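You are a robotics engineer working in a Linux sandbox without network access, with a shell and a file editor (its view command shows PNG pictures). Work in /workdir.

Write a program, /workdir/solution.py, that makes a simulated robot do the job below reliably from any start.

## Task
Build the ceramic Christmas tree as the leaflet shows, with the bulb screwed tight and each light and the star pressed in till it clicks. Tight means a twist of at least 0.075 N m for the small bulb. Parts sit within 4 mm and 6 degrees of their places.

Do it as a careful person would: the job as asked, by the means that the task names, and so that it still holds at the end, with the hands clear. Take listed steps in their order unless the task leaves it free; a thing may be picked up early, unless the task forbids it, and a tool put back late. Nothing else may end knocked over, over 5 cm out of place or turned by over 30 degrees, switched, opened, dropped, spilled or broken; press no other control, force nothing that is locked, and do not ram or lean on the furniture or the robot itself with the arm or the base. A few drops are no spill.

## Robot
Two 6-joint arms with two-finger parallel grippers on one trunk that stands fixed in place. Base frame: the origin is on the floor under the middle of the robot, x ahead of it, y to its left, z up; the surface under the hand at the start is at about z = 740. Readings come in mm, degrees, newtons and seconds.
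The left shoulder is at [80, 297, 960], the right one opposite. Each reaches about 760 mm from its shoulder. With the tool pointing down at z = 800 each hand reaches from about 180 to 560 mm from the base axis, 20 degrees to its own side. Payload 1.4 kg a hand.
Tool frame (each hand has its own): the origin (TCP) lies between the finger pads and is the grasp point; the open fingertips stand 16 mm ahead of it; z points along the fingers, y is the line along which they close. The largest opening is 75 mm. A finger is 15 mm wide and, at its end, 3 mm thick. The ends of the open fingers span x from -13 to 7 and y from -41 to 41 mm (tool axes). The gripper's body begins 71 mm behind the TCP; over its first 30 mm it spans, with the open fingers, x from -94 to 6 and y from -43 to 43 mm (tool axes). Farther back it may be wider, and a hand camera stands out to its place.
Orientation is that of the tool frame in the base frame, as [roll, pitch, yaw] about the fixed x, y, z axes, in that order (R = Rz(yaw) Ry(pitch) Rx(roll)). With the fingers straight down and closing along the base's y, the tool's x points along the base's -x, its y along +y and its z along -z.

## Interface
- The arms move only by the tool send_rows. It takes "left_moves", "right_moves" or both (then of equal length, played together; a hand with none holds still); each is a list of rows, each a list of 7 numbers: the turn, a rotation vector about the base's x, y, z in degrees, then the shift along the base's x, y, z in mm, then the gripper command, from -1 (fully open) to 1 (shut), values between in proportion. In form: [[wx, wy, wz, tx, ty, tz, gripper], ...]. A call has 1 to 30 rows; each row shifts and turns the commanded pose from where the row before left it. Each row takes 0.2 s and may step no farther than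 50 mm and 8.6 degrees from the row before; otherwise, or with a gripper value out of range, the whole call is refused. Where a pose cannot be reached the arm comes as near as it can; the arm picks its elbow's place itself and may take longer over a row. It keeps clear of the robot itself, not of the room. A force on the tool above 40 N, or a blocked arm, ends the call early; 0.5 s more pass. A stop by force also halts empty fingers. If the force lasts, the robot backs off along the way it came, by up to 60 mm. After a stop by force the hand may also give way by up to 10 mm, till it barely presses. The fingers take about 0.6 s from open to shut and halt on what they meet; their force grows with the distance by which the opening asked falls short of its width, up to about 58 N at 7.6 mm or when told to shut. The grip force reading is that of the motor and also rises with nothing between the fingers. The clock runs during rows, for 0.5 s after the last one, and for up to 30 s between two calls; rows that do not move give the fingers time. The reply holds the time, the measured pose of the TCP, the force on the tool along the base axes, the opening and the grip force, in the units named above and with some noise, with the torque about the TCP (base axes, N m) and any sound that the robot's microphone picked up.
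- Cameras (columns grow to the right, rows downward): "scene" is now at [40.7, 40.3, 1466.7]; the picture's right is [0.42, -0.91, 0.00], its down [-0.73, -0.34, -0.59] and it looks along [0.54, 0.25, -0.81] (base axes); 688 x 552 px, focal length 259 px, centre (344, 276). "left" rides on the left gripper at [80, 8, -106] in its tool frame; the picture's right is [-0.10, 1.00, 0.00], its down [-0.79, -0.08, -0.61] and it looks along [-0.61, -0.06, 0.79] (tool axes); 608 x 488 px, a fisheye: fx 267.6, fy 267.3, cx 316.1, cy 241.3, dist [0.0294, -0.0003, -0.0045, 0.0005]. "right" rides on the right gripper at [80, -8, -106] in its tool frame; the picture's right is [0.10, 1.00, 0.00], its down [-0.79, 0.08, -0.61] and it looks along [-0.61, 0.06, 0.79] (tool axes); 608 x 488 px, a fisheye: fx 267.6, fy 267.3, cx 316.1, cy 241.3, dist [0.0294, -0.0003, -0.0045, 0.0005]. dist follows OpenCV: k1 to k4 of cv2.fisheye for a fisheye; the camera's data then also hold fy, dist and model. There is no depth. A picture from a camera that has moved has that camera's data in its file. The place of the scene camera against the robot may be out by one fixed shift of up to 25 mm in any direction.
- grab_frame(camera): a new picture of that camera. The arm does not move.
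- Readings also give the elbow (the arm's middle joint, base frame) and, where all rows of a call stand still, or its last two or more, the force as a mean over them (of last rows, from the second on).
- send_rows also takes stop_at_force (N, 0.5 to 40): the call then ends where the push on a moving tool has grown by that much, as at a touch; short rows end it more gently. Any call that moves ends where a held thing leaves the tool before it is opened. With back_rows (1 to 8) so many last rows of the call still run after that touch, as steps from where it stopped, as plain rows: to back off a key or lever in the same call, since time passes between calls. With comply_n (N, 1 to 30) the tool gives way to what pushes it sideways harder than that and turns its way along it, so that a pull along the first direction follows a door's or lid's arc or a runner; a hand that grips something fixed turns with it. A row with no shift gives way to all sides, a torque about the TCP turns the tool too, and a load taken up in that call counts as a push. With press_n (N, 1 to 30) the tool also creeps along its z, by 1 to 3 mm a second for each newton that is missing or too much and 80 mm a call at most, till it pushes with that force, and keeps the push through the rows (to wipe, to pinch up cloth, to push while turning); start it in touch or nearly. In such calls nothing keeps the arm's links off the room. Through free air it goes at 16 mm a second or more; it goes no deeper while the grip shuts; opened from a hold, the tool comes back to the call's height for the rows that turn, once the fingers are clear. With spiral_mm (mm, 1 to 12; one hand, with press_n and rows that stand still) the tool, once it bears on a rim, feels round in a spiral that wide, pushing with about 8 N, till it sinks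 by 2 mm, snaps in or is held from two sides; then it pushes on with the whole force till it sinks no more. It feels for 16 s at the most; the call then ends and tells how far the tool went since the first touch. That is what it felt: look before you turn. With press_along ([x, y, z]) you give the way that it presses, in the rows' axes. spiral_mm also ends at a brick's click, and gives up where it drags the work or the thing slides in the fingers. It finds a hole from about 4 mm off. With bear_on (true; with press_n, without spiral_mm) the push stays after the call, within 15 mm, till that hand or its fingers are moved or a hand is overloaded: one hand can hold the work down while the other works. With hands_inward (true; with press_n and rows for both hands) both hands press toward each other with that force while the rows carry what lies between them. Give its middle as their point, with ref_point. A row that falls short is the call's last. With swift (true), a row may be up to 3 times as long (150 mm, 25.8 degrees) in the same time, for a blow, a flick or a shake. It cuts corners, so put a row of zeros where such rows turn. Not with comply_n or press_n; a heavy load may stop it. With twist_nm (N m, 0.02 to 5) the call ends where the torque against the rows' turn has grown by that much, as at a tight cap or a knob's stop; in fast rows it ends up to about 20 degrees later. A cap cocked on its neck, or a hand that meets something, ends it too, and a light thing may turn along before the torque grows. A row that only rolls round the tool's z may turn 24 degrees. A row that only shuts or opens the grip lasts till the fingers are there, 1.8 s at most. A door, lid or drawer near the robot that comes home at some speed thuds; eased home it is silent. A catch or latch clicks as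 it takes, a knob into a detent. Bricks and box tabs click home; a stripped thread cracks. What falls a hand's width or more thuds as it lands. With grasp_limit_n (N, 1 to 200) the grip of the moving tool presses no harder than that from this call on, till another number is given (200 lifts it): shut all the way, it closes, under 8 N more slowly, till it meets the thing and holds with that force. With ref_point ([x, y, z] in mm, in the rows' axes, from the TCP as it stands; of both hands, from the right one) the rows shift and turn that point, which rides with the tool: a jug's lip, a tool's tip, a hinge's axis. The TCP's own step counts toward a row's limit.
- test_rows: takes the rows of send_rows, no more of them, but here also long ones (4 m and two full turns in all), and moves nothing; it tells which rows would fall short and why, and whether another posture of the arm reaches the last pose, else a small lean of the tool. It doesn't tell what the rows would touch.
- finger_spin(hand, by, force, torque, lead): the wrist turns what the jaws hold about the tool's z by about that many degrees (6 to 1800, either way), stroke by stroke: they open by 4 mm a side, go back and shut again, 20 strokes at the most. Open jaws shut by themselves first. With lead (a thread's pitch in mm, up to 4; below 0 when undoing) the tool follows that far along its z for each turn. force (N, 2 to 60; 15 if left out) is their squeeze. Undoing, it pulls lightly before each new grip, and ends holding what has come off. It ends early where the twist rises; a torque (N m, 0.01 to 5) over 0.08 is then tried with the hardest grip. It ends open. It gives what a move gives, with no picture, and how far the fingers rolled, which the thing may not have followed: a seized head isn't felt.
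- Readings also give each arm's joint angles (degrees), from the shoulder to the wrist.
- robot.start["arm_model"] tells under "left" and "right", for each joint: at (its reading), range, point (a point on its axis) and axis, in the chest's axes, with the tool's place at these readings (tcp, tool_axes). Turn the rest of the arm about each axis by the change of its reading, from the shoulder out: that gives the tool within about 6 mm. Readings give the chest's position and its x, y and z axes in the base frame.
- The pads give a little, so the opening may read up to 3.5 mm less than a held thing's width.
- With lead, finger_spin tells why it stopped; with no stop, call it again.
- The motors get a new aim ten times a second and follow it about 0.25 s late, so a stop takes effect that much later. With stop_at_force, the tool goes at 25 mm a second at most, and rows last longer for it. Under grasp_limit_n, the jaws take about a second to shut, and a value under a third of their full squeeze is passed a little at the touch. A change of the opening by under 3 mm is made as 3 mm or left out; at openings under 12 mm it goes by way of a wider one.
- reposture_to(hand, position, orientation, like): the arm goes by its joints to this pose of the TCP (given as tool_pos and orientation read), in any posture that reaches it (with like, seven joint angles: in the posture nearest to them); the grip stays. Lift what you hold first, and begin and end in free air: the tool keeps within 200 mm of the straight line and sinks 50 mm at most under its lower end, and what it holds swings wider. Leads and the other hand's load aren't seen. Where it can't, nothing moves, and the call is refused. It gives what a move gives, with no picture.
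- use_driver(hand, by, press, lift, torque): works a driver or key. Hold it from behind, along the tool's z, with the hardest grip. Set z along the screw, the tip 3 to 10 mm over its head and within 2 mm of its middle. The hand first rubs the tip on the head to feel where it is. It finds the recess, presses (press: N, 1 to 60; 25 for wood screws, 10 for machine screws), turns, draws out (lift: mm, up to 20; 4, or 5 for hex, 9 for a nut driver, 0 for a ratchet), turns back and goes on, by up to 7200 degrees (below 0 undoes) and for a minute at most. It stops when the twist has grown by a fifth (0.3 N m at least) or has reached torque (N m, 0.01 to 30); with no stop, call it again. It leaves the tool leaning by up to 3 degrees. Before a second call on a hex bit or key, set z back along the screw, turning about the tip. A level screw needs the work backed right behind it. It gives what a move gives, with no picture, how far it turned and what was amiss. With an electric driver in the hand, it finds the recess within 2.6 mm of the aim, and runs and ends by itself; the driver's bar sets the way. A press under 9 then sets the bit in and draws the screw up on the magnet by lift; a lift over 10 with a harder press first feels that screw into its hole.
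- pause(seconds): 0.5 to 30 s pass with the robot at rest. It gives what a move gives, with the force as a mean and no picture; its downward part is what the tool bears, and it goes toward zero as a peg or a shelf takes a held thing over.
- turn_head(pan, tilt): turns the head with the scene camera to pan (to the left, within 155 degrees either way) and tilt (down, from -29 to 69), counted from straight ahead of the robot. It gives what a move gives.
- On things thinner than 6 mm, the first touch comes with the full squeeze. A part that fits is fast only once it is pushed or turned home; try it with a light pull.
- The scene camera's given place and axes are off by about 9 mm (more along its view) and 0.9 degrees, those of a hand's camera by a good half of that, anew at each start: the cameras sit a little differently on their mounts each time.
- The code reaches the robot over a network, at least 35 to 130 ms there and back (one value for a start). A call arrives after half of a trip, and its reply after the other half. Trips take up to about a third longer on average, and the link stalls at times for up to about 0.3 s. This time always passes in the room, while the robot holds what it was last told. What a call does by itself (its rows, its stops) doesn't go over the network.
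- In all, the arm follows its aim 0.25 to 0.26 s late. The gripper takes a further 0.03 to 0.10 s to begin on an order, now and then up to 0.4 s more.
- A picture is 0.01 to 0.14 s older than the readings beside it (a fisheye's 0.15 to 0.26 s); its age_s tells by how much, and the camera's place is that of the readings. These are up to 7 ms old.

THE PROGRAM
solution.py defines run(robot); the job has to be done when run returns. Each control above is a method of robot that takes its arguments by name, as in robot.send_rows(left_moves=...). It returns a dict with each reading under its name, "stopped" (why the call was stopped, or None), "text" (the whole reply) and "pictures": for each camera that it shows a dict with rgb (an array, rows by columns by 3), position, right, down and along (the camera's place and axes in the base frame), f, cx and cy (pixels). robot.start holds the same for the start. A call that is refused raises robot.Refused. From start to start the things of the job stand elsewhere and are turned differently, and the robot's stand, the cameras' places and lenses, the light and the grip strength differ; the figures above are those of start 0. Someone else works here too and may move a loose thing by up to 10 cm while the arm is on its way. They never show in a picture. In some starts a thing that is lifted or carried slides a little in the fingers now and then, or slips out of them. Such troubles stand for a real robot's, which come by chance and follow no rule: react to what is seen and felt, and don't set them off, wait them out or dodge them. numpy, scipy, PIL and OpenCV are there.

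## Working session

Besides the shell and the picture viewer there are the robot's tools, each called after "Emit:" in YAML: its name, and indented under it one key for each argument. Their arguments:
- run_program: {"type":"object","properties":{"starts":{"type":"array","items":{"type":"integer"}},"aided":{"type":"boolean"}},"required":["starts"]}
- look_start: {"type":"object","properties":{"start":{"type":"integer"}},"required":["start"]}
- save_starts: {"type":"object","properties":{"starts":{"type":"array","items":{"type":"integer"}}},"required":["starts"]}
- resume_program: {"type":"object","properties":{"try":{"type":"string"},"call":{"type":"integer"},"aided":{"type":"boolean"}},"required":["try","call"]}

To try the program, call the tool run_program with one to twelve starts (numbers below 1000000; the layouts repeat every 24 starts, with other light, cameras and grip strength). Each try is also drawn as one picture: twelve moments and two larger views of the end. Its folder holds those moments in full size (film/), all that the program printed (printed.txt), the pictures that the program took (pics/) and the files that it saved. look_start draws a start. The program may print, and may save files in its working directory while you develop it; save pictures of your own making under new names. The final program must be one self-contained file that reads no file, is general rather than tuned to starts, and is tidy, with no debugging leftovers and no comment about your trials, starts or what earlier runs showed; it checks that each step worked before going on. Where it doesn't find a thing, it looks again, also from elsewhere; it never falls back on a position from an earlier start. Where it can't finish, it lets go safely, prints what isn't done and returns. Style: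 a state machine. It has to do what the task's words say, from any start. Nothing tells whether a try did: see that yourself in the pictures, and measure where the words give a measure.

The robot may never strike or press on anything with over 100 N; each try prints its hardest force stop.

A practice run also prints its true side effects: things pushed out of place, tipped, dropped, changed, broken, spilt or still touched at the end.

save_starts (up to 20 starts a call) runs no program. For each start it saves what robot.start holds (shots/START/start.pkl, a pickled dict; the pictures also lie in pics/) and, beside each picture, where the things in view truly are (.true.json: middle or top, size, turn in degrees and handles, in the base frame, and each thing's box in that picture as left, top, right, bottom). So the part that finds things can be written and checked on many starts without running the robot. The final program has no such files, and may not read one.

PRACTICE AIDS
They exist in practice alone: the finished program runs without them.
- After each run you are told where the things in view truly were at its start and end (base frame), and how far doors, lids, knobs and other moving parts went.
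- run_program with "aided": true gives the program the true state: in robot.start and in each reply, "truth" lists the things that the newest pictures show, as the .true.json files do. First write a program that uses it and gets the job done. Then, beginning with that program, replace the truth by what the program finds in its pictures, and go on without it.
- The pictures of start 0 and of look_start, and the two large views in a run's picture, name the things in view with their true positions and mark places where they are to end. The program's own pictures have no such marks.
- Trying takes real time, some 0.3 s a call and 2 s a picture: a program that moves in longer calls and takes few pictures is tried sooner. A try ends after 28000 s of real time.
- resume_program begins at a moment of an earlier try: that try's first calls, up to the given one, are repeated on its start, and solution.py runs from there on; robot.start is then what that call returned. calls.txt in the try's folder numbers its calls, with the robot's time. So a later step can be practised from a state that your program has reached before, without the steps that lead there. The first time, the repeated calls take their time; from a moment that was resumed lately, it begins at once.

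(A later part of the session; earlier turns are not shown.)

Emit:
run_program:
  starts: [212,213,214,215,216,217,218,219,220,221,222,223]
  aided: true

```text
start 212: the program ran to its end; ended at 2197 s after 1115 calls; force stops 0; side effects: none; picture: runs/048_start212/film.png
truly, at the start (base frame, mm): tree base middle [450.0, 200.0, 763.0], turned -90.0 degrees; large tree tier middle [403.0, 412.0, 776.0], turned 108.0 degrees; middle tree tier middle [293.0, 669.0, 773.0], turned 177.0 degrees; small tree tier middle [462.0, 624.0, 781.0], turned 83.0 degrees; small bulb middle [651.0, -60.0, 751.0], turned -146.0 degrees; red peg light middle [534.0, -157.0, 746.0], turned -62.0 degrees; red peg light middle [263.0, -10.0, 746.0], turned 16.0 degrees; red peg light middle [409.0, -288.0, 746.0], turned -35.0 degrees; red peg light middle [288.0, -79.0, 746.0], turned -175.0 degrees; red peg light middle [531.0, 33.0, 746.0], turned 153.0 degrees; red peg light middle [304.0, -23.0, 746.0], turned 65.0 degrees; yellow peg light middle [364.0, -225.0, 746.0], turned 57.0 degrees; yellow peg light middle [316.0, 221.0, 746.0], turned 34.0 degrees; yellow peg light middle [263.0, 63.0, 746.0], turned -168.0 degrees; yellow peg light middle [244.0, 152.0, 746.0], turned 91.0 degrees; yellow peg light middle [412.0, 72.0, 746.0], turned -2.0 degrees
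truly, at the end (base frame, mm): tree base middle [455.0, 204.0, 763.0], turned -97.0 degrees; large tree tier middle [454.0, 205.0, 811.0], turned 110.0 degrees; middle tree tier middle [447.0, 207.0, 866.0], turned 161.0 degrees; small tree tier middle [453.0, 205.0, 926.0], turned 51.0 degrees; red peg light middle [423.0, 288.0, 808.0], turned 102.0 degrees; red peg light middle [367.0, 220.0, 808.0], turned 138.0 degrees; red peg light middle [397.0, 137.0, 808.0], turned -71.0 degrees; red peg light middle [510.0, 273.0, 808.0], turned 8.0 degrees; red peg light middle [484.0, 122.0, 808.0], turned -7.0 degrees; yellow peg light middle [390.0, 227.0, 866.0], turned 164.0 degrees; yellow peg light middle [516.0, 223.0, 866.0], turned 20.0 degrees; yellow peg light middle [454.0, 271.0, 866.0], turned 77.0 degrees; yellow peg light middle [412.0, 152.0, 866.0], turned -119.0 degrees; yellow peg light middle [490.0, 150.0, 866.0], turned -28.0 degrees; blue peg light middle [481.0, 240.0, 918.0], turned 59.0 degrees; blue peg light middle [417.0, 233.0, 918.0], turned 113.0 degrees
clear: the red light is not well in the fingers
present: the yellow light is not well in the fingers
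present: the middle tier is not well in the fingers
present: the middle tier is not well in the fingers
light: the right arm was stopped: stopped in row 6 (right hand): the held thing left the tool; the commanded pose is now the measured one
The tree is built.
1115 end None real 6095 {'send_rows': (809, 4978), 'grab_frame': (284, 687), 'reposture_to': (16, 14), 'finger_spin': (6, 147)}

start 213: the program ran to its end; ended at 1852 s after 936 calls; force stops 0; side effects: none; picture: runs/048_start213/film.png
truly, at the start (base frame, mm): tree base middle [495.0, 89.0, 763.0], turned -3.0 degrees; large tree tier middle [525.0, 339.0, 776.0], turned -7.0 degrees; middle tree tier middle [399.0, 507.0, 773.0], turned -26.0 degrees; small tree tier middle [597.0, 527.0, 781.0], turned -64.0 degrees; small bulb middle [531.0, -264.0, 751.0], turned -170.0 degrees; red peg light middle [581.0, -46.0, 746.0], turned 28.0 degrees; red peg light middle [291.0, -128.0, 746.0], turned 174.0 degrees; red peg light middle [602.0, -159.0, 746.0], turned -139.0 degrees; red peg light middle [305.0, 76.0, 746.0], turned -55.0 degrees; red peg light middle [299.0, -26.0, 746.0], turned -65.0 degrees; red peg light middle [330.0, 136.0, 746.0], turned 22.0 degrees; yellow peg light middle [604.0, -84.0, 746.0], turned -5.0 degrees; yellow peg light middle [375.0, 78.0, 746.0], turned -68.0 degrees; yellow peg light middle [406.0, -357.0, 746.0], turned 138.0 degrees; yellow peg light middle [613.0, 104.0, 746.0], turned 138.0 degrees; yellow peg light middle [341.0, -120.0, 746.0], turned 3.0 degrees
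truly, at the end (base frame, mm): tree base middle [460.0, 121.0, 763.0], turned -7.0 degrees; large tree tier middle [460.0, 122.0, 811.0], turned 36.0 degrees; middle tree tier middle [466.0, 123.0, 866.0], turned -1.0 degrees; small tree tier middle [459.0, 123.0, 926.0], turned -55.0 degrees; red peg light middle [450.0, 210.0, 808.0], turned 123.0 degrees; red peg light middle [530.0, 174.0, 808.0], turned 27.0 degrees; red peg light middle [389.0, 70.0, 808.0], turned -97.0 degrees; red peg light middle [379.0, 157.0, 808.0], turned -161.0 degrees; yellow peg light middle [481.0, 186.0, 866.0], turned 21.0 degrees; yellow peg light middle [479.0, 60.0, 866.0], turned -102.0 degrees; yellow peg light middle [405.0, 85.0, 866.0], turned 166.0 degrees; yellow peg light middle [525.0, 122.0, 866.0], turned 34.0 degrees; yellow peg light middle [406.0, 163.0, 866.0], turned 115.0 degrees; blue peg light middle [484.0, 86.0, 918.0], turned -48.0 degrees; blue peg light middle [496.0, 148.0, 918.0], turned 45.0 degrees; blue peg light middle [433.0, 159.0, 918.0], turned 115.0 degrees
The tree is built.
 936 end None real 6089 {'send_rows': (691, 5089), 'grab_frame': (233, 615), 'finger_spin': (6, 164), 'reposture_to': (6, 4)}

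start 214: the program ran to its end; ended at 2489 s after 1283 calls; force stops 0; side effects: none; picture: runs/048_start214/film.png
truly, at the start (base frame, mm): tree base middle [546.0, 315.0, 763.0], turned 83.0 degrees; large tree tier middle [609.0, 516.0, 776.0], turned 5.0 degrees; middle tree tier middle [457.0, 784.0, 773.0], turned 93.0 degrees; small tree tier middle [627.0, 776.0, 781.0], turned -35.0 degrees; small bulb middle [461.0, 170.0, 751.0], turned -153.0 degrees; red peg light middle [434.0, 281.0, 746.0], turned -111.0 degrees; red peg light middle [705.0, 81.0, 746.0], turned 52.0 degrees; red peg light middle [475.0, -132.0, 746.0], turned -163.0 degrees; red peg light middle [394.0, 383.0, 746.0], turned 78.0 degrees; red peg light middle [568.0, 173.0, 746.0], turned 80.0 degrees; red peg light middle [351.0, 196.0, 746.0], turned 42.0 degrees; yellow peg light middle [461.0, 424.0, 746.0], turned 4.0 degrees; yellow peg light middle [413.0, 186.0, 746.0], turned 2.0 degrees; yellow peg light middle [612.0, 172.0, 746.0], turned 139.0 degrees; yellow peg light middle [345.0, 312.0, 746.0], turned -72.0 degrees; yellow peg light middle [525.0, 76.0, 768.0], turned -120.0 degrees
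truly, at the end (base frame, mm): tree base middle [421.0, 233.0, 763.0], turned 73.0 degrees; large tree tier middle [422.0, 233.0, 811.0], turned -3.0 degrees; middle tree tier middle [421.0, 240.0, 866.0], turned 91.0 degrees; small tree tier middle [421.0, 235.0, 926.0], turned -33.0 degrees; red peg light middle [509.0, 227.0, 808.0], turned -49.0 degrees; red peg light middle [382.0, 311.0, 808.0], turned 108.0 degrees; red peg light middle [373.0, 159.0, 808.0], turned -140.0 degrees; red peg light middle [334.0, 238.0, 808.0], turned -161.0 degrees; red peg light middle [461.0, 154.0, 808.0], turned -68.0 degrees; yellow peg light middle [383.0, 180.0, 866.0], turned -85.0 degrees; yellow peg light middle [483.0, 256.0, 866.0], turned 63.0 degrees; yellow peg light middle [358.0, 253.0, 866.0], turned -168.0 degrees; yellow peg light middle [420.0, 300.0, 866.0], turned 49.0 degrees; yellow peg light middle [461.0, 181.0, 866.0], turned -7.0 degrees; blue peg light middle [446.0, 272.0, 918.0], turned 14.0 degrees; blue peg light middle [458.0, 210.0, 918.0], turned -44.0 degrees
clear: the red light lies otherwise than was thought
clear: the red light lies otherwise than was thought
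clear: the red light is not well in the fingers
draw: the small tier is not where it was
light: the right arm was stopped: stopped in row 3 (right hand): the arm was blocked; the commanded pose is now the measured one
star: the star does not click
star: the star and its place are not seen well enough
star: a pose lies out of the right arm's reach
1283 end choose real 7029 {'send_rows': (923, 5857), 'grab_frame': (336, 739), 'reposture_to': (18, 19), 'finger_spin': (6, 152)}

start 215: the program ran to its end; ended at 1922 s after 1006 calls; force stops 0; side effects: none; picture: runs/048_start215/film.png
truly, at the start (base frame, mm): tree base middle [499.0, 110.0, 763.0], turned 87.0 degrees; large tree tier middle [444.0, 335.0, 776.0], turned -37.0 degrees; middle tree tier middle [402.0, 622.0, 773.0], turned 80.0 degrees; small tree tier middle [659.0, 491.0, 781.0], turned -58.0 degrees; small bulb middle [324.0, -253.0, 751.0], turned 107.0 degrees; red peg light middle [383.0, 108.0, 746.0], turned 134.0 degrees; red peg light middle [284.0, 289.0, 746.0], turned 81.0 degrees; red peg light middle [560.0, -22.0, 746.0], turned 103.0 degrees; red peg light middle [306.0, -60.0, 746.0], turned -14.0 degrees; red peg light middle [421.0, -261.0, 746.0], turned 73.0 degrees; red peg light middle [685.0, -55.0, 746.0], turned 107.0 degrees; yellow peg light middle [636.0, 108.0, 746.0], turned -41.0 degrees; yellow peg light middle [353.0, 62.0, 746.0], turned 177.0 degrees; yellow peg light middle [302.0, -113.0, 746.0], turned -175.0 degrees; yellow peg light middle [577.0, -162.0, 746.0], turned -12.0 degrees; yellow peg light middle [377.0, 18.0, 746.0], turned 59.0 degrees
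truly, at the end (base frame, mm): tree base middle [473.0, 129.0, 763.0], turned 76.0 degrees; large tree tier middle [472.0, 129.0, 811.0], turned -24.0 degrees; middle tree tier middle [472.0, 136.0, 866.0], turned 70.0 degrees; small tree tier middle [469.0, 130.0, 926.0], turned -54.0 degrees; red peg light middle [481.0, 42.0, 808.0], turned -68.0 degrees; red peg light middle [462.0, 217.0, 808.0], turned 56.0 degrees; red peg light middle [543.0, 181.0, 808.0], turned 22.0 degrees; red peg light middle [391.0, 165.0, 808.0], turned 163.0 degrees; red peg light middle [401.0, 77.0, 808.0], turned -81.0 degrees; red peg light middle [552.0, 94.0, 808.0], turned -32.0 degrees; yellow peg light middle [488.0, 66.0, 866.0], turned 105.0 degrees; yellow peg light middle [415.0, 93.0, 866.0], turned -173.0 degrees; yellow peg light middle [493.0, 192.0, 866.0], turned 68.0 degrees; yellow peg light middle [536.0, 127.0, 866.0], turned 66.0 degrees; yellow peg light middle [418.0, 170.0, 866.0], turned 150.0 degrees; blue peg light middle [496.0, 93.0, 918.0], turned -32.0 degrees
clear: the yellow light lies otherwise than was thought
clear: the yellow light lies otherwise than was thought
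The tree is built.
1006 end None real 5974 {'send_rows': (749, 5051), 'grab_frame': (245, 555), 'finger_spin': (6, 156), 'reposture_to': (6, 4)}

start 216: the program ran to its end; ended at 1931 s after 1005 calls; force stops 0; side effects: none; picture: runs/048_start216/film.png
truly, at the start (base frame, mm): tree base middle [464.0, 243.0, 763.0], turned -87.0 degrees; large tree tier middle [435.0, 441.0, 776.0], turned -180.0 degrees; middle tree tier middle [317.0, 671.0, 773.0], turned 151.0 degrees; small tree tier middle [595.0, 642.0, 781.0], turned -55.0 degrees; small bulb middle [274.0, -16.0, 751.0], turned -138.0 degrees; red peg light middle [292.0, -171.0, 746.0], turned -46.0 degrees; red peg light middle [588.0, -11.0, 746.0], turned -21.0 degrees; red peg light middle [658.0, -122.0, 746.0], turned -170.0 degrees; red peg light middle [282.0, 133.0, 746.0], turned -61.0 degrees; red peg light middle [391.0, 132.0, 746.0], turned -155.0 degrees; red peg light middle [507.0, -215.0, 746.0], turned 58.0 degrees; yellow peg light middle [264.0, 220.0, 746.0], turned -22.0 degrees; yellow peg light middle [577.0, 218.0, 746.0], turned -156.0 degrees; yellow peg light middle [478.0, 112.0, 746.0], turned 149.0 degrees; yellow peg light middle [368.0, -179.0, 746.0], turned 52.0 degrees; yellow peg light middle [543.0, 124.0, 746.0], turned -164.0 degrees
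truly, at the end (base frame, mm): tree base middle [412.0, 231.0, 763.0], turned -89.0 degrees; large tree tier middle [411.0, 231.0, 811.0], turned 176.0 degrees; middle tree tier middle [404.0, 233.0, 866.0], turned 162.0 degrees; small tree tier middle [410.0, 232.0, 926.0], turned -35.0 degrees; red peg light middle [450.0, 152.0, 808.0], turned -67.0 degrees; red peg light middle [372.0, 310.0, 808.0], turned 96.0 degrees; red peg light middle [362.0, 158.0, 808.0], turned -117.0 degrees; red peg light middle [323.0, 237.0, 808.0], turned 135.0 degrees; red peg light middle [460.0, 304.0, 808.0], turned 78.0 degrees; yellow peg light middle [448.0, 177.0, 867.0], turned -123.0 degrees; yellow peg light middle [410.0, 297.0, 866.0], turned 49.0 degrees; yellow peg light middle [473.0, 251.0, 866.0], turned -58.0 degrees; yellow peg light middle [371.0, 178.0, 866.0], turned -125.0 degrees; yellow peg light middle [347.0, 252.0, 866.0], turned 94.0 degrees; blue peg light middle [447.0, 206.0, 918.0], turned -63.0 degrees; blue peg light middle [436.0, 268.0, 918.0], turned 136.0 degrees
The tree is built.
1005 end None real 6304 {'send_rows': (722, 5230), 'grab_frame': (271, 713), 'finger_spin': (6, 142), 'reposture_to': (6, 5)}

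start 217: the program ran to its end; ended at 1946 s after 981 calls; force stops 0; side effects: none; picture: runs/048_start217/film.png
truly, at the start (base frame, mm): tree base middle [463.0, 249.0, 763.0], turned -85.0 degrees; large tree tier middle [575.0, 447.0, 776.0], turned -7.0 degrees; middle tree tier middle [379.0, 657.0, 773.0], turned -32.0 degrees; small tree tier middle [622.0, 638.0, 781.0], turned 41.0 degrees; small bulb middle [328.0, 140.0, 751.0], turned 146.0 degrees; red peg light middle [334.0, 205.0, 746.0], turned -5.0 degrees; red peg light middle [586.0, 240.0, 746.0], turned -103.0 degrees; red peg light middle [292.0, 2.0, 746.0], turned 59.0 degrees; red peg light middle [356.0, 27.0, 746.0], turned -178.0 degrees; red peg light middle [526.0, 130.0, 746.0], turned -3.0 degrees; red peg light middle [454.0, 136.0, 746.0], turned 101.0 degrees; yellow peg light middle [288.0, 375.0, 746.0], turned 110.0 degrees; yellow peg light middle [608.0, 168.0, 746.0], turned 75.0 degrees; yellow peg light middle [393.0, -211.0, 746.0], turned 61.0 degrees; yellow peg light middle [600.0, -24.0, 746.0], turned -87.0 degrees; yellow peg light middle [395.0, -110.0, 768.0], turned 85.0 degrees
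truly, at the end (base frame, mm): tree base middle [458.0, 198.0, 763.0], turned -120.0 degrees; large tree tier middle [459.0, 199.0, 811.0], turned -8.0 degrees; middle tree tier middle [461.0, 193.0, 866.0], turned -56.0 degrees; small tree tier middle [458.0, 199.0, 926.0], turned 54.0 degrees; red peg light middle [404.0, 129.0, 808.0], turned -49.0 degrees; red peg light middle [513.0, 268.0, 808.0], turned 43.0 degrees; red peg light middle [371.0, 211.0, 808.0], turned 125.0 degrees; red peg light middle [426.0, 280.0, 808.0], turned 139.0 degrees; red peg light middle [491.0, 117.0, 808.0], turned -109.0 degrees; yellow peg light middle [396.0, 222.0, 866.0], turned 162.0 degrees; yellow peg light middle [521.0, 216.0, 866.0], turned 28.0 degrees; yellow peg light middle [460.0, 264.0, 866.0], turned 92.0 degrees; yellow peg light middle [417.0, 147.0, 866.0], turned -120.0 degrees; yellow peg light middle [494.0, 143.0, 866.0], turned 178.0 degrees; blue peg light middle [485.0, 235.0, 918.0], turned 78.0 degrees; blue peg light middle [494.0, 172.0, 918.0], turned -28.0 degrees
The tree is built.
 981 end None real 5983 {'send_rows': (731, 5027), 'grab_frame': (238, 606), 'finger_spin': (6, 143), 'reposture_to': (6, 4)}

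start 218: the program ran to its end; ended at 2113 s after 1086 calls; force stops 0; side effects: none; picture: runs/048_start218/film.png
truly, at the start (base frame, mm): tree base middle [592.0, 217.0, 763.0], turned -156.0 degrees; large tree tier middle [564.0, 472.0, 776.0], turned -49.0 degrees; middle tree tier middle [376.0, 618.0, 773.0], turned -38.0 degrees; small tree tier middle [687.0, 727.0, 781.0], turned 121.0 degrees; small bulb middle [301.0, -49.0, 751.0], turned -175.0 degrees; red peg light middle [629.0, -30.0, 746.0], turned -96.0 degrees; red peg light middle [424.0, 301.0, 746.0], turned -32.0 degrees; red peg light middle [376.0, 213.0, 746.0], turned 4.0 degrees; red peg light middle [319.0, -118.0, 746.0], turned -177.0 degrees; red peg light middle [358.0, -179.0, 746.0], turned -8.0 degrees; red peg light middle [453.0, -232.0, 746.0], turned 10.0 degrees; yellow peg light middle [345.0, 29.0, 746.0], turned -100.0 degrees; yellow peg light middle [448.0, 198.0, 746.0], turned 9.0 degrees; yellow peg light middle [309.0, 227.0, 746.0], turned 36.0 degrees; yellow peg light middle [640.0, 42.0, 746.0], turned 60.0 degrees; yellow peg light middle [580.0, -83.0, 746.0], turned 45.0 degrees
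truly, at the end (base frame, mm): tree base middle [476.0, 191.0, 763.0], turned -166.0 degrees; large tree tier middle [476.0, 192.0, 811.0], turned -10.0 degrees; middle tree tier middle [478.0, 187.0, 866.0], turned -57.0 degrees; small tree tier middle [475.0, 193.0, 926.0], turned 138.0 degrees; red peg light middle [389.0, 208.0, 808.0], turned 143.0 degrees; red peg light middle [533.0, 260.0, 808.0], turned 42.0 degrees; red peg light middle [446.0, 275.0, 808.0], turned -92.0 degrees; red peg light middle [419.0, 125.0, 808.0], turned 150.0 degrees; yellow peg light middle [413.0, 217.0, 866.0], turned 146.0 degrees; yellow peg light middle [539.0, 210.0, 866.0], turned 60.0 degrees; yellow peg light middle [433.0, 142.0, 866.0], turned -106.0 degrees; yellow peg light middle [479.0, 259.0, 866.0], turned 146.0 degrees; blue peg light middle [445.0, 159.0, 918.0], turned 29.0 degrees; blue peg light middle [509.0, 163.0, 918.0], turned -57.0 degrees; blue peg light middle [442.0, 223.0, 918.0], turned 129.0 degrees; blue peg light middle [505.0, 226.0, 918.0], turned 3.0 degrees
light: the red light lies otherwise than was thought
light: the red light is not where it was
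draw: the small tier cannot be reached
present: the blue light lies otherwise than was thought
present: the blue light lies otherwise than was thought
The tree is built.
1086 end None real 6130 {'send_rows': (796, 5073), 'grab_frame': (274, 662), 'finger_spin': (6, 144), 'reposture_to': (10, 9)}

start 219: the program ran to its end; ended at 2000 s after 1043 calls; force stops 0; side effects: none; picture: runs/048_start219/film.png
truly, at the start (base frame, mm): tree base middle [482.0, 148.0, 763.0], turned -90.0 degrees; large tree tier middle [556.0, 368.0, 776.0], turned -36.0 degrees; middle tree tier middle [456.0, 617.0, 773.0], turned 48.0 degrees; small tree tier middle [670.0, 590.0, 781.0], turned -5.0 degrees; small bulb middle [293.0, -102.0, 751.0], turned 130.0 degrees; red peg light middle [324.0, -165.0, 746.0], turned 97.0 degrees; red peg light middle [592.0, 162.0, 746.0], turned -100.0 degrees; red peg light middle [352.0, 141.0, 746.0], turned -6.0 degrees; red peg light middle [563.0, 12.0, 746.0], turned 156.0 degrees; red peg light middle [559.0, -198.0, 746.0], turned 75.0 degrees; red peg light middle [631.0, -110.0, 746.0], turned 64.0 degrees; yellow peg light middle [408.0, -285.0, 746.0], turned -52.0 degrees; yellow peg light middle [656.0, 70.0, 746.0], turned -40.0 degrees; yellow peg light middle [610.0, -293.0, 746.0], turned -124.0 degrees; yellow peg light middle [678.0, -37.0, 746.0], turned 36.0 degrees; yellow peg light middle [290.0, -12.0, 746.0], turned -51.0 degrees
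truly, at the end (base frame, mm): tree base middle [485.0, 148.0, 763.0], turned -94.0 degrees; large tree tier middle [484.0, 148.0, 811.0], turned -22.0 degrees; middle tree tier middle [484.0, 153.0, 866.0], turned 74.0 degrees; small tree tier middle [482.0, 147.0, 926.0], turned 40.0 degrees; red peg light middle [553.0, 202.0, 808.0], turned 45.0 degrees; red peg light middle [472.0, 235.0, 808.0], turned 145.0 degrees; red peg light middle [415.0, 94.0, 808.0], turned -166.0 degrees; red peg light middle [402.0, 181.0, 808.0], turned 100.0 degrees; yellow peg light middle [501.0, 211.0, 866.0], turned 73.0 degrees; yellow peg light middle [505.0, 85.0, 866.0], turned -19.0 degrees; yellow peg light middle [428.0, 184.0, 866.0], turned 173.0 degrees; yellow peg light middle [430.0, 107.0, 866.0], turned 8.0 degrees; yellow peg light middle [549.0, 149.0, 866.0], turned 4.0 degrees; blue peg light middle [517.0, 176.0, 918.0], turned 34.0 degrees; blue peg light middle [448.0, 118.0, 918.0], turned -150.0 degrees; blue peg light middle [511.0, 112.0, 918.0], turned -55.0 degrees
set_bulb: the bulb lies otherwise than was thought
light: the right arm was stopped: stopped in row 7 (right hand): the held thing left the tool; the commanded pose is now the measured one
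present: the right arm was stopped: stopped in row 30 (right hand): the held thing left the tool; the commanded pose is now the measured one
The tree is built.
1043 end None real 6230 {'send_rows': (743, 5101), 'grab_frame': (284, 746), 'finger_spin': (6, 158), 'reposture_to': (10, 10)}

start 220: the program ran to its end; ended at 2277 s after 1156 calls; force stops 0; side effects: none; picture: runs/048_start220/film.png
truly, at the start (base frame, mm): tree base middle [491.0, 341.0, 763.0], turned 29.0 degrees; large tree tier middle [476.0, 560.0, 776.0], turned 5.0 degrees; middle tree tier middle [326.0, 769.0, 773.0], turned 96.0 degrees; small tree tier middle [525.0, 795.0, 781.0], turned 155.0 degrees; small bulb middle [302.0, -168.0, 751.0], turned -118.0 degrees; red peg light middle [385.0, -159.0, 746.0], turned 95.0 degrees; red peg light middle [320.0, -118.0, 746.0], turned -116.0 degrees; red peg light middle [534.0, 69.0, 746.0], turned -166.0 degrees; red peg light middle [250.0, -110.0, 746.0], turned 126.0 degrees; red peg light middle [471.0, 147.0, 746.0], turned 121.0 degrees; red peg light middle [238.0, 77.0, 746.0], turned -59.0 degrees; yellow peg light middle [267.0, 27.0, 746.0], turned -27.0 degrees; yellow peg light middle [338.0, 188.0, 746.0], turned -166.0 degrees; yellow peg light middle [516.0, -136.0, 746.0], turned 45.0 degrees; yellow peg light middle [597.0, 152.0, 746.0], turned -142.0 degrees; yellow peg light middle [438.0, -133.0, 746.0], turned 10.0 degrees
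truly, at the end (base frame, mm): tree base middle [408.0, 233.0, 763.0], turned -22.0 degrees; large tree tier middle [407.0, 233.0, 811.0], turned -4.0 degrees; middle tree tier middle [406.0, 239.0, 866.0], turned 86.0 degrees; small tree tier middle [405.0, 232.0, 926.0], turned 146.0 degrees; red peg light middle [358.0, 160.0, 808.0], turned -132.0 degrees; red peg light middle [369.0, 312.0, 808.0], turned 139.0 degrees; red peg light middle [457.0, 306.0, 808.0], turned 85.0 degrees; red peg light middle [319.0, 240.0, 808.0], turned 147.0 degrees; red peg light middle [446.0, 154.0, 808.0], turned -64.0 degrees; yellow peg light middle [363.0, 182.0, 866.0], turned -98.0 degrees; yellow peg light middle [441.0, 177.0, 866.0], turned -121.0 degrees; yellow peg light middle [469.0, 249.0, 866.0], turned 24.0 degrees; yellow peg light middle [410.0, 299.0, 866.0], turned 111.0 degrees; yellow peg light middle [344.0, 257.0, 866.0], turned 126.0 degrees; blue peg light middle [430.0, 270.0, 918.0], turned 26.0 degrees; blue peg light middle [367.0, 258.0, 918.0], turned 139.0 degrees
clear: the blue light lies otherwise than was thought
shift: the left arm was stopped: stopped in row 4 (left hand): the held thing left the tool; the commanded pose is now the measured one
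tighten: the base is not where it was
light: the right arm was stopped: stopped in row 11 (right hand): the held thing left the tool; the commanded pose is now the measured one
The tree is built.
1156 end None real 6692 {'send_rows': (839, 5470), 'grab_frame': (299, 791), 'reposture_to': (12, 15), 'finger_spin': (6, 159)}

start 221: the program ran to its end; ended at 1959 s after 1034 calls; force stops 0; side effects: none; picture: runs/048_start221/film.png
truly, at the start (base frame, mm): tree base middle [450.0, 200.0, 763.0], turned -90.0 degrees; large tree tier middle [449.0, 425.0, 776.0], turned -45.0 degrees; middle tree tier middle [352.0, 595.0, 773.0], turned -42.0 degrees; small tree tier middle [667.0, 548.0, 781.0], turned -130.0 degrees; small bulb middle [292.0, -142.0, 751.0], turned 154.0 degrees; red peg light middle [307.0, 187.0, 746.0], turned 140.0 degrees; red peg light middle [251.0, -145.0, 746.0], turned 81.0 degrees; red peg light middle [411.0, 88.0, 746.0], turned -63.0 degrees; red peg light middle [542.0, -142.0, 746.0], turned 157.0 degrees; red peg light middle [323.0, 124.0, 746.0], turned 134.0 degrees; red peg light middle [245.0, 58.0, 746.0], turned -175.0 degrees; yellow peg light middle [473.0, -250.0, 746.0], turned -46.0 degrees; yellow peg light middle [589.0, 129.0, 746.0], turned 8.0 degrees; yellow peg light middle [593.0, -15.0, 746.0], turned -163.0 degrees; yellow peg light middle [254.0, 113.0, 746.0], turned 16.0 degrees; yellow peg light middle [269.0, -47.0, 746.0], turned -10.0 degrees
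truly, at the end (base frame, mm): tree base middle [454.0, 204.0, 763.0], turned -95.0 degrees; large tree tier middle [453.0, 205.0, 811.0], turned -7.0 degrees; middle tree tier middle [456.0, 199.0, 866.0], turned -56.0 degrees; small tree tier middle [452.0, 204.0, 926.0], turned -129.0 degrees; red peg light middle [418.0, 286.0, 808.0], turned 121.0 degrees; red peg light middle [506.0, 275.0, 808.0], turned -64.0 degrees; red peg light middle [400.0, 134.0, 808.0], turned -151.0 degrees; red peg light middle [366.0, 215.0, 808.0], turned -156.0 degrees; yellow peg light middle [454.0, 270.0, 866.0], turned 69.0 degrees; yellow peg light middle [489.0, 150.0, 867.0], turned -32.0 degrees; yellow peg light middle [390.0, 227.0, 866.0], turned -171.0 degrees; yellow peg light middle [515.0, 223.0, 866.0], turned 2.0 degrees; yellow peg light middle [411.0, 152.0, 866.0], turned 165.0 degrees; blue peg light middle [486.0, 175.0, 918.0], turned -76.0 degrees; blue peg light middle [480.0, 239.0, 918.0], turned 44.0 degrees; blue peg light middle [417.0, 232.0, 918.0], turned 108.0 degrees
light: the right arm was stopped: stopped in row 6 (right hand): the held thing left the tool; the commanded pose is now the measured one
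The tree is built.
1034 end None real 6186 {'send_rows': (750, 5162), 'grab_frame': (270, 655), 'finger_spin': (6, 149), 'reposture_to': (8, 7)}

start 222: the program ran to its end; ended at 1917 s after 966 calls; force stops 0; side effects: none; picture: runs/048_start222/film.png
truly, at the start (base frame, mm): tree base middle [500.0, 250.0, 763.0], turned -90.0 degrees; large tree tier middle [498.0, 471.0, 776.0], turned -23.0 degrees; middle tree tier middle [396.0, 727.0, 773.0], turned -141.0 degrees; small tree tier middle [577.0, 694.0, 781.0], turned 176.0 degrees; small bulb middle [445.0, 116.0, 751.0], turned -151.0 degrees; red peg light middle [476.0, -241.0, 746.0], turned 26.0 degrees; red peg light middle [299.0, -54.0, 746.0], turned 66.0 degrees; red peg light middle [619.0, 271.0, 746.0], turned 161.0 degrees; red peg light middle [520.0, 125.0, 746.0], turned -113.0 degrees; red peg light middle [310.0, 102.0, 746.0], turned 64.0 degrees; red peg light middle [444.0, -29.0, 768.0], turned -112.0 degrees; yellow peg light middle [351.0, 323.0, 746.0], turned -83.0 degrees; yellow peg light middle [290.0, 212.0, 746.0], turned -112.0 degrees; yellow peg light middle [323.0, 15.0, 746.0], turned -86.0 degrees; yellow peg light middle [593.0, -73.0, 746.0], turned -65.0 degrees; yellow peg light middle [342.0, 232.0, 746.0], turned 168.0 degrees
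truly, at the end (base frame, mm): tree base middle [485.0, 197.0, 763.0], turned -135.0 degrees; large tree tier middle [484.0, 198.0, 811.0], turned -11.0 degrees; middle tree tier middle [478.0, 193.0, 866.0], turned -131.0 degrees; small tree tier middle [482.0, 199.0, 926.0], turned -131.0 degrees; red peg light middle [427.0, 132.0, 808.0], turned -124.0 degrees; red peg light middle [542.0, 265.0, 808.0], turned 69.0 degrees; red peg light middle [455.0, 281.0, 808.0], turned 94.0 degrees; red peg light middle [514.0, 115.0, 808.0], turned -76.0 degrees; red peg light middle [398.0, 215.0, 808.0], turned -179.0 degrees; yellow peg light middle [439.0, 148.0, 866.0], turned -146.0 degrees; yellow peg light middle [547.0, 213.0, 866.0], turned 43.0 degrees; yellow peg light middle [422.0, 224.0, 866.0], turned 142.0 degrees; yellow peg light middle [516.0, 141.0, 866.0], turned -37.0 degrees; yellow peg light middle [488.0, 264.0, 866.0], turned 81.0 degrees; blue peg light middle [452.0, 165.0, 918.0], turned 129.0 degrees; blue peg light middle [448.0, 229.0, 918.0], turned 132.0 degrees
shift: the base lies otherwise than was thought
The tree is built.
 966 end None real 5525 {'send_rows': (731, 4607), 'grab_frame': (223, 539), 'finger_spin': (6, 155), 'reposture_to': (6, 5)}

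start 223: the program ran to its end; ended at 1971 s after 1027 calls; force stops 0; side effects: none; picture: runs/048_start223/film.png
truly, at the start (base frame, mm): tree base middle [451.0, 162.0, 763.0], turned -44.0 degrees; large tree tier middle [442.0, 431.0, 776.0], turned 4.0 degrees; middle tree tier middle [339.0, 672.0, 773.0], turned -80.0 degrees; small tree tier middle [550.0, 633.0, 781.0], turned 43.0 degrees; small bulb middle [526.0, -178.0, 751.0], turned -130.0 degrees; red peg light middle [288.0, 148.0, 746.0], turned 86.0 degrees; red peg light middle [618.0, -24.0, 746.0], turned 117.0 degrees; red peg light middle [244.0, -35.0, 746.0], turned 155.0 degrees; red peg light middle [425.0, -269.0, 746.0], turned 55.0 degrees; red peg light middle [606.0, -114.0, 746.0], turned 118.0 degrees; red peg light middle [373.0, -289.0, 746.0], turned 30.0 degrees; yellow peg light middle [265.0, 71.0, 746.0], turned 133.0 degrees; yellow peg light middle [553.0, -97.0, 746.0], turned 114.0 degrees; yellow peg light middle [321.0, 237.0, 746.0], turned 113.0 degrees; yellow peg light middle [475.0, 38.0, 746.0], turned 101.0 degrees; yellow peg light middle [366.0, -216.0, 746.0], turned 95.0 degrees
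truly, at the end (base frame, mm): tree base middle [451.0, 161.0, 763.0], turned -45.0 degrees; large tree tier middle [449.0, 161.0, 811.0], turned 48.0 degrees; middle tree tier middle [451.0, 156.0, 866.0], turned -58.0 degrees; small tree tier middle [447.0, 160.0, 926.0], turned 49.0 degrees; red peg light middle [363.0, 179.0, 808.0], turned 166.0 degrees; red peg light middle [507.0, 227.0, 808.0], turned -34.0 degrees; red peg light middle [391.0, 95.0, 808.0], turned -140.0 degrees; red peg light middle [421.0, 245.0, 808.0], turned 105.0 degrees; yellow peg light middle [405.0, 111.0, 866.0], turned -141.0 degrees; yellow peg light middle [483.0, 105.0, 866.0], turned -71.0 degrees; yellow peg light middle [512.0, 177.0, 866.0], turned -16.0 degrees; yellow peg light middle [453.0, 227.0, 866.0], turned 108.0 degrees; yellow peg light middle [387.0, 186.0, 866.0], turned 166.0 degrees; blue peg light middle [481.0, 131.0, 918.0], turned -44.0 degrees; blue peg light middle [414.0, 190.0, 918.0], turned 137.0 degrees; blue peg light middle [418.0, 127.0, 918.0], turned -121.0 degrees
light: the red light is not where it was
present: the right arm was stopped: stopped in row 10 (right hand): the held thing left the tool; the commanded pose is now the measured one
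The tree is built.
1027 end None real 6224 {'send_rows': (736, 5149), 'grab_frame': (275, 706), 'finger_spin': (6, 135), 'reposture_to': (10, 9)}
```

```bash
cd /workdir/dev; grep -v "TEXT" /workdir/runs/048_start214/log.txt | awk '/== star/ {f=1} f' | cut -c1-230 | head -90
```

```text
1109 == star t 2179.9 real 6489
1110   jaws l 75 -> 75.0 (0 N) F [-0.5 -0.1  0.1]
1112   again small tier True [412.3 244.4 958.6] d [-2.3 -0.7  0.5] yaw -32.2 -0.0 [([420.0, 235.0, 926.0], -33.0, 0, [885.0, 967.0])]
1113   jaws l 75 -> 75.0 (0 N) F [ 2.1 -0.5  1. ]
1115  take star [574.2 103.5 783.9] right 73 55 40
1116   jaws r 50 -> 49.6 (0 N) F [ 0.4  0.7 -0.3]
1118   again star True [570.8 103.6 784. ] d [-2.1  0.7  0.1] yaw 87.5 0.0 []
1119   jaws r 40 -> 39.6 (0 N) F [ 0.6 -0.3  0.8]
1120   descend r at [568.4  95.8 789.8] err [ 1.  -0.4  0.8] F [-1.  -0.4  0.9]
1121   jaws r 0 -> 7.4 (56 N) F [ 0.  -0.1  0.9]
1122   lift r gap 7.4 F [ 1.  -0.4 -0.9]
1123   jaws l 75 -> 75.0 (0 N) F [ 1.  -0.2  0.5]
1128   offset miss [ -3.5   4.5 -18.4] mouth [408.1 246.5 965.2]  y [-2.1  0.7  0.1] 0.87 | d [-0.1 -0.7  0.8] 0.80 | d [-4.1  2.8  0.8] 0.78 | d [-0.1 -0.  -0.2] 0.84 | y [-0.6  0.3 -0.1] 0.91 | y [1.5 2.2 0.3] 0.56 | y [ 0.1 -0.
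1129   descend r at [ 402.7  236.7 1013.3] err [ 0.4  0.4 -3.5] F [-0.3 -0.1 -0.1]
1131   offset miss [-1.8 -0.3  3.8] mouth [409.  247.4 969.4]  d [0.9 0.9 4.1] 0.74 | d [-0.4 -0.8  0.3] 0.78 | y [0.2 0.1 0.8] 0.86 | y [1.8 2.7 0.2] 0.51 | y [-0.3  0.3 -1. ] 0.67
1132   descend r at [ 401.4  234.2 1021. ] err [1.1 1.9 0.7] F [1.7 2.6 0. ]
1134   offset miss [ -0.2   0.  -10.8] mouth [408.3 246.5 966.1]  d [-0.7 -0.9 -3.2] 0.78 | d [-0.  -0.1  0.1] 0.84 | y [-0.1 -0.2 -1. ] 0.87 | y [-0.6 -0.8 -0.4] 0.55 | y [0.1 0.  0.4] 0.88
1135   descend r at [ 401.1  233.5 1017. ] err [0.8 0.7 3.2] F [2.3 2.1 0.5]
1137   offset miss [ 0.5 -0.7 -9.8] mouth [409.1 245.9 965.6]  d [ 0.7 -0.6 -0.5] 0.79 | d [-0.3 -0.2 -0.3] 0.80 | y [-0.   0.1  0.2] 0.87 | y [ 0.1  1.  -1.6] 0.57 | y [ 0.2 -0.1  0.8] 1.00
1138   descend r at [ 401.3  233.1 1013.5] err [0.4 1.  1.2] F [ 0.1  1.4 -0.6]
1140   offset miss [ 1.2  0.1 -3.3] mouth [408.5 246.3 965.8]  d [-0.6  0.4  0.2] 0.79 | d [-0.1 -0.  -0.1] 0.80 | y [-0.1 -0.2 -0.9] 0.77 | y [0.3 0.1 0.6] 0.55 | y [0.2 0.1 0.3] 1.00
1141   drive r [ 0.4  0.8 -9.3] 3 at [404.4 239.3 962.9] F [-0.4  0.1  6.1] []
1142   depth 2.6 ['d [-0.   0.5  1.4] 0.76']
1143   drive r [  0.6   1.1 -13.3] 16 at [402.  236.  954.5] F [ 0.  -1.6 16.2] []
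1144   drive r [  0.6   1.1 -15.3] 19 at [401.5 234.3 951.2] F [ 1.3  1.3 20.9] []
1145   drive r [  0.6   1.1 -16.3] 22 at [401. 234. 946.] F [ 1.8  1.6 21.8] []
1146   drive r [  0.6   1.1 -18.3] 22 at [400.5 234.1 944.7] F [ 2.1  1.8 21.9] []
!!!! star: the star does not click
1146 == recover t 2221.9 real 6590
1147   drive r [  0.6   1.1 -18.3] 0 at [406.  241.8 957.8] F [0.2 0.4 0.8] []
1148   lift r gap 7.4 F [-2.7 -2.2 -1.6]
1151   descend r at [468.4 -21.5 785.9] err [-5.4  2.2  3.6] F [-1.1 -2.2  7.3]
1152   jaws r 40 -> 40.4 (0 N) F [-1.9 -1.   0.8]
1154   jaws l 75 -> 75.0 (0 N) F [0.1 0.4 0.5]
1157   reset r [ 0.1 -0.2  0.2  0.4  0.6 -0.7]
1159   reset l [-0.   0.1 -0.2  0.5  0.5  0.5]
1159 == survey t 2255.4 real 6654
1181 == choose t 2294.0 real 6716
1181 == star t 2294.0 real 6716
1182   jaws l 75 -> 75.0 (0 N) F [1.4 0.2 0.8]
1184   again small tier True [413.  243.8 958.2] d [ 0.7 -0.6 -0.4] yaw -32.4 -0.2 [([421.0, 235.0, 926.0], -33.0, 0, [885.0, 967.0])]
1185   jaws l 75 -> 75.0 (0 N) F [-1.7  0.  -1.4]
1187  take star [459.2  -5.5 775.3] right -71 -17 24.0
1188   jaws r 50 -> 50.4 (0 N) F [-0.1 -0.4 -0.6]
1190   again star True [459.3  -7.1 775.3] d [ 0.8 -1.6  0. ] yaw -69.9 1.2 []
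1191   jaws r 24 -> 24.4 (0 N) F [-0.3  0.6 -0.1]
1192   descend r at [460.9 -11.5 789.1] err [-2.3 -0.7 -6. ] F [0.1 0.4 0.6]
1193   jaws r 0 -> 7.6 (56 N) F [-1.5  0.1  1.3]
1194   lift r gap 7.6 F [ 0.3  0.7 -0.7]
1195   jaws l 75 -> 75.0 (0 N) F [ 0.5 -0.1  0.4]
1200   offset FAILED ['d [ 0.6 -0.3  1.9] 0.80', 'd [ -7.6  -0.4 -10.2] 0.39', 'd [-0.7 -0.2 -1.3] 0.80', 'y [-0.3  0.6  1.3] 0.87', 'y [-1.4 -4.   3.6] 0.40', 'y [ 0.1 -0.4  1.6] 0.69']
!!!! star: the star and its place are not seen well enough
1200 == recover t None real 6772
1201   lift r gap 7.6 F [-0.2  0.1 -1.3]
1204   descend r at [468.2 -15.3 783.6] err [-2.9 -2.1 -2. ] F [-0.4 -1.5  5.4]
1205   jaws r 24 -> 23.6 (0 N) F [-0.5 -0.7  0.4]
1207   jaws l 75 -> 75.0 (0 N) F [-0.5 -0.9 -0.5]
1210   reset r [ 0.1 -0.3  0.3  0.2  0.4 -0.6]
1212   reset l [-0.1  0.1  0.1  0.4  0.3  0.2]
1212 == survey t 2360.9 real 6824
1234 == choose t 2397.2 real 6884
1234 == star t 2397.2 real 6884
1235   jaws l 75 -> 75.0 (0 N) F [ 1.1 -0.5  0.5]
1237   again small tier True [412.8 243.8 958.5] d [-0.2 -0.   0.3] yaw -32.8 -0.4 [([421.0, 235.0, 926.0], -33.0, 0, [885.0, 967.0])]
1238   jaws l 75 -> 75.0 (0 N) F [-1.6  0.1 -0.5]
1240  take star [463.2 -13.2 775.3] right -70 -17 24.0
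1241   jaws r 50 -> 50.4 (0 N) F [ 0.5 -1.2  0.4]
1243   again star True [463.4 -12.9 775.3] d [-0.   2.3  0. ] yaw -68.8 0.9 []
1244   jaws r 24 -> 23.6 (0 N) F [ 0.3  1.5 -0.1]
1245   descend r at [465.1 -17.3 789.1] err [-1.6 -1.1 -6.8] F [ 0.6 -0.3  1.2]
1246   jaws r 0 -> 7.6 (56 N) F [1.4 0.3 2.6]
1247   lift r gap 7.6 F [ 0.8  0.4 -1.4]
1248   jaws l 75 -> 75.0 (0 N) F [ 0.4 -0.1  0.5]
!!!! star: a pose lies out of the right arm's reach
1250 == recover t None real 6927
1251   lift r gap 7.6 F [ 1.2  0.3 -1.1]
1253   descend r at [467.7 -15.2 782.3] err [-3.7 -2.7 -2.6] F [ 0.5 -1.7  7.2]
1254   jaws r 24 -> 24.4 (0 N) F [-1.3 -1.1  2.6]
1256   jaws l 75 -> 75.0 (0 N) F [-0.2 -0.8 -0.4]
1259   reset r [-0.1 -0.1 -0.   0.5  0.3 -0.6]
1261   reset l [ 0.1  0.  -0.   0.3  0.5  0.5]
1261 == survey t 2449.5 real 6963
1283 == choose t 2489.1 real 7029
1283 end choose real 7029 {'send_rows': (923, 5857), 'grab_frame': (336, 739), 'reposture_to': (18, 19), 'finger_spin': (6, 152)}
```

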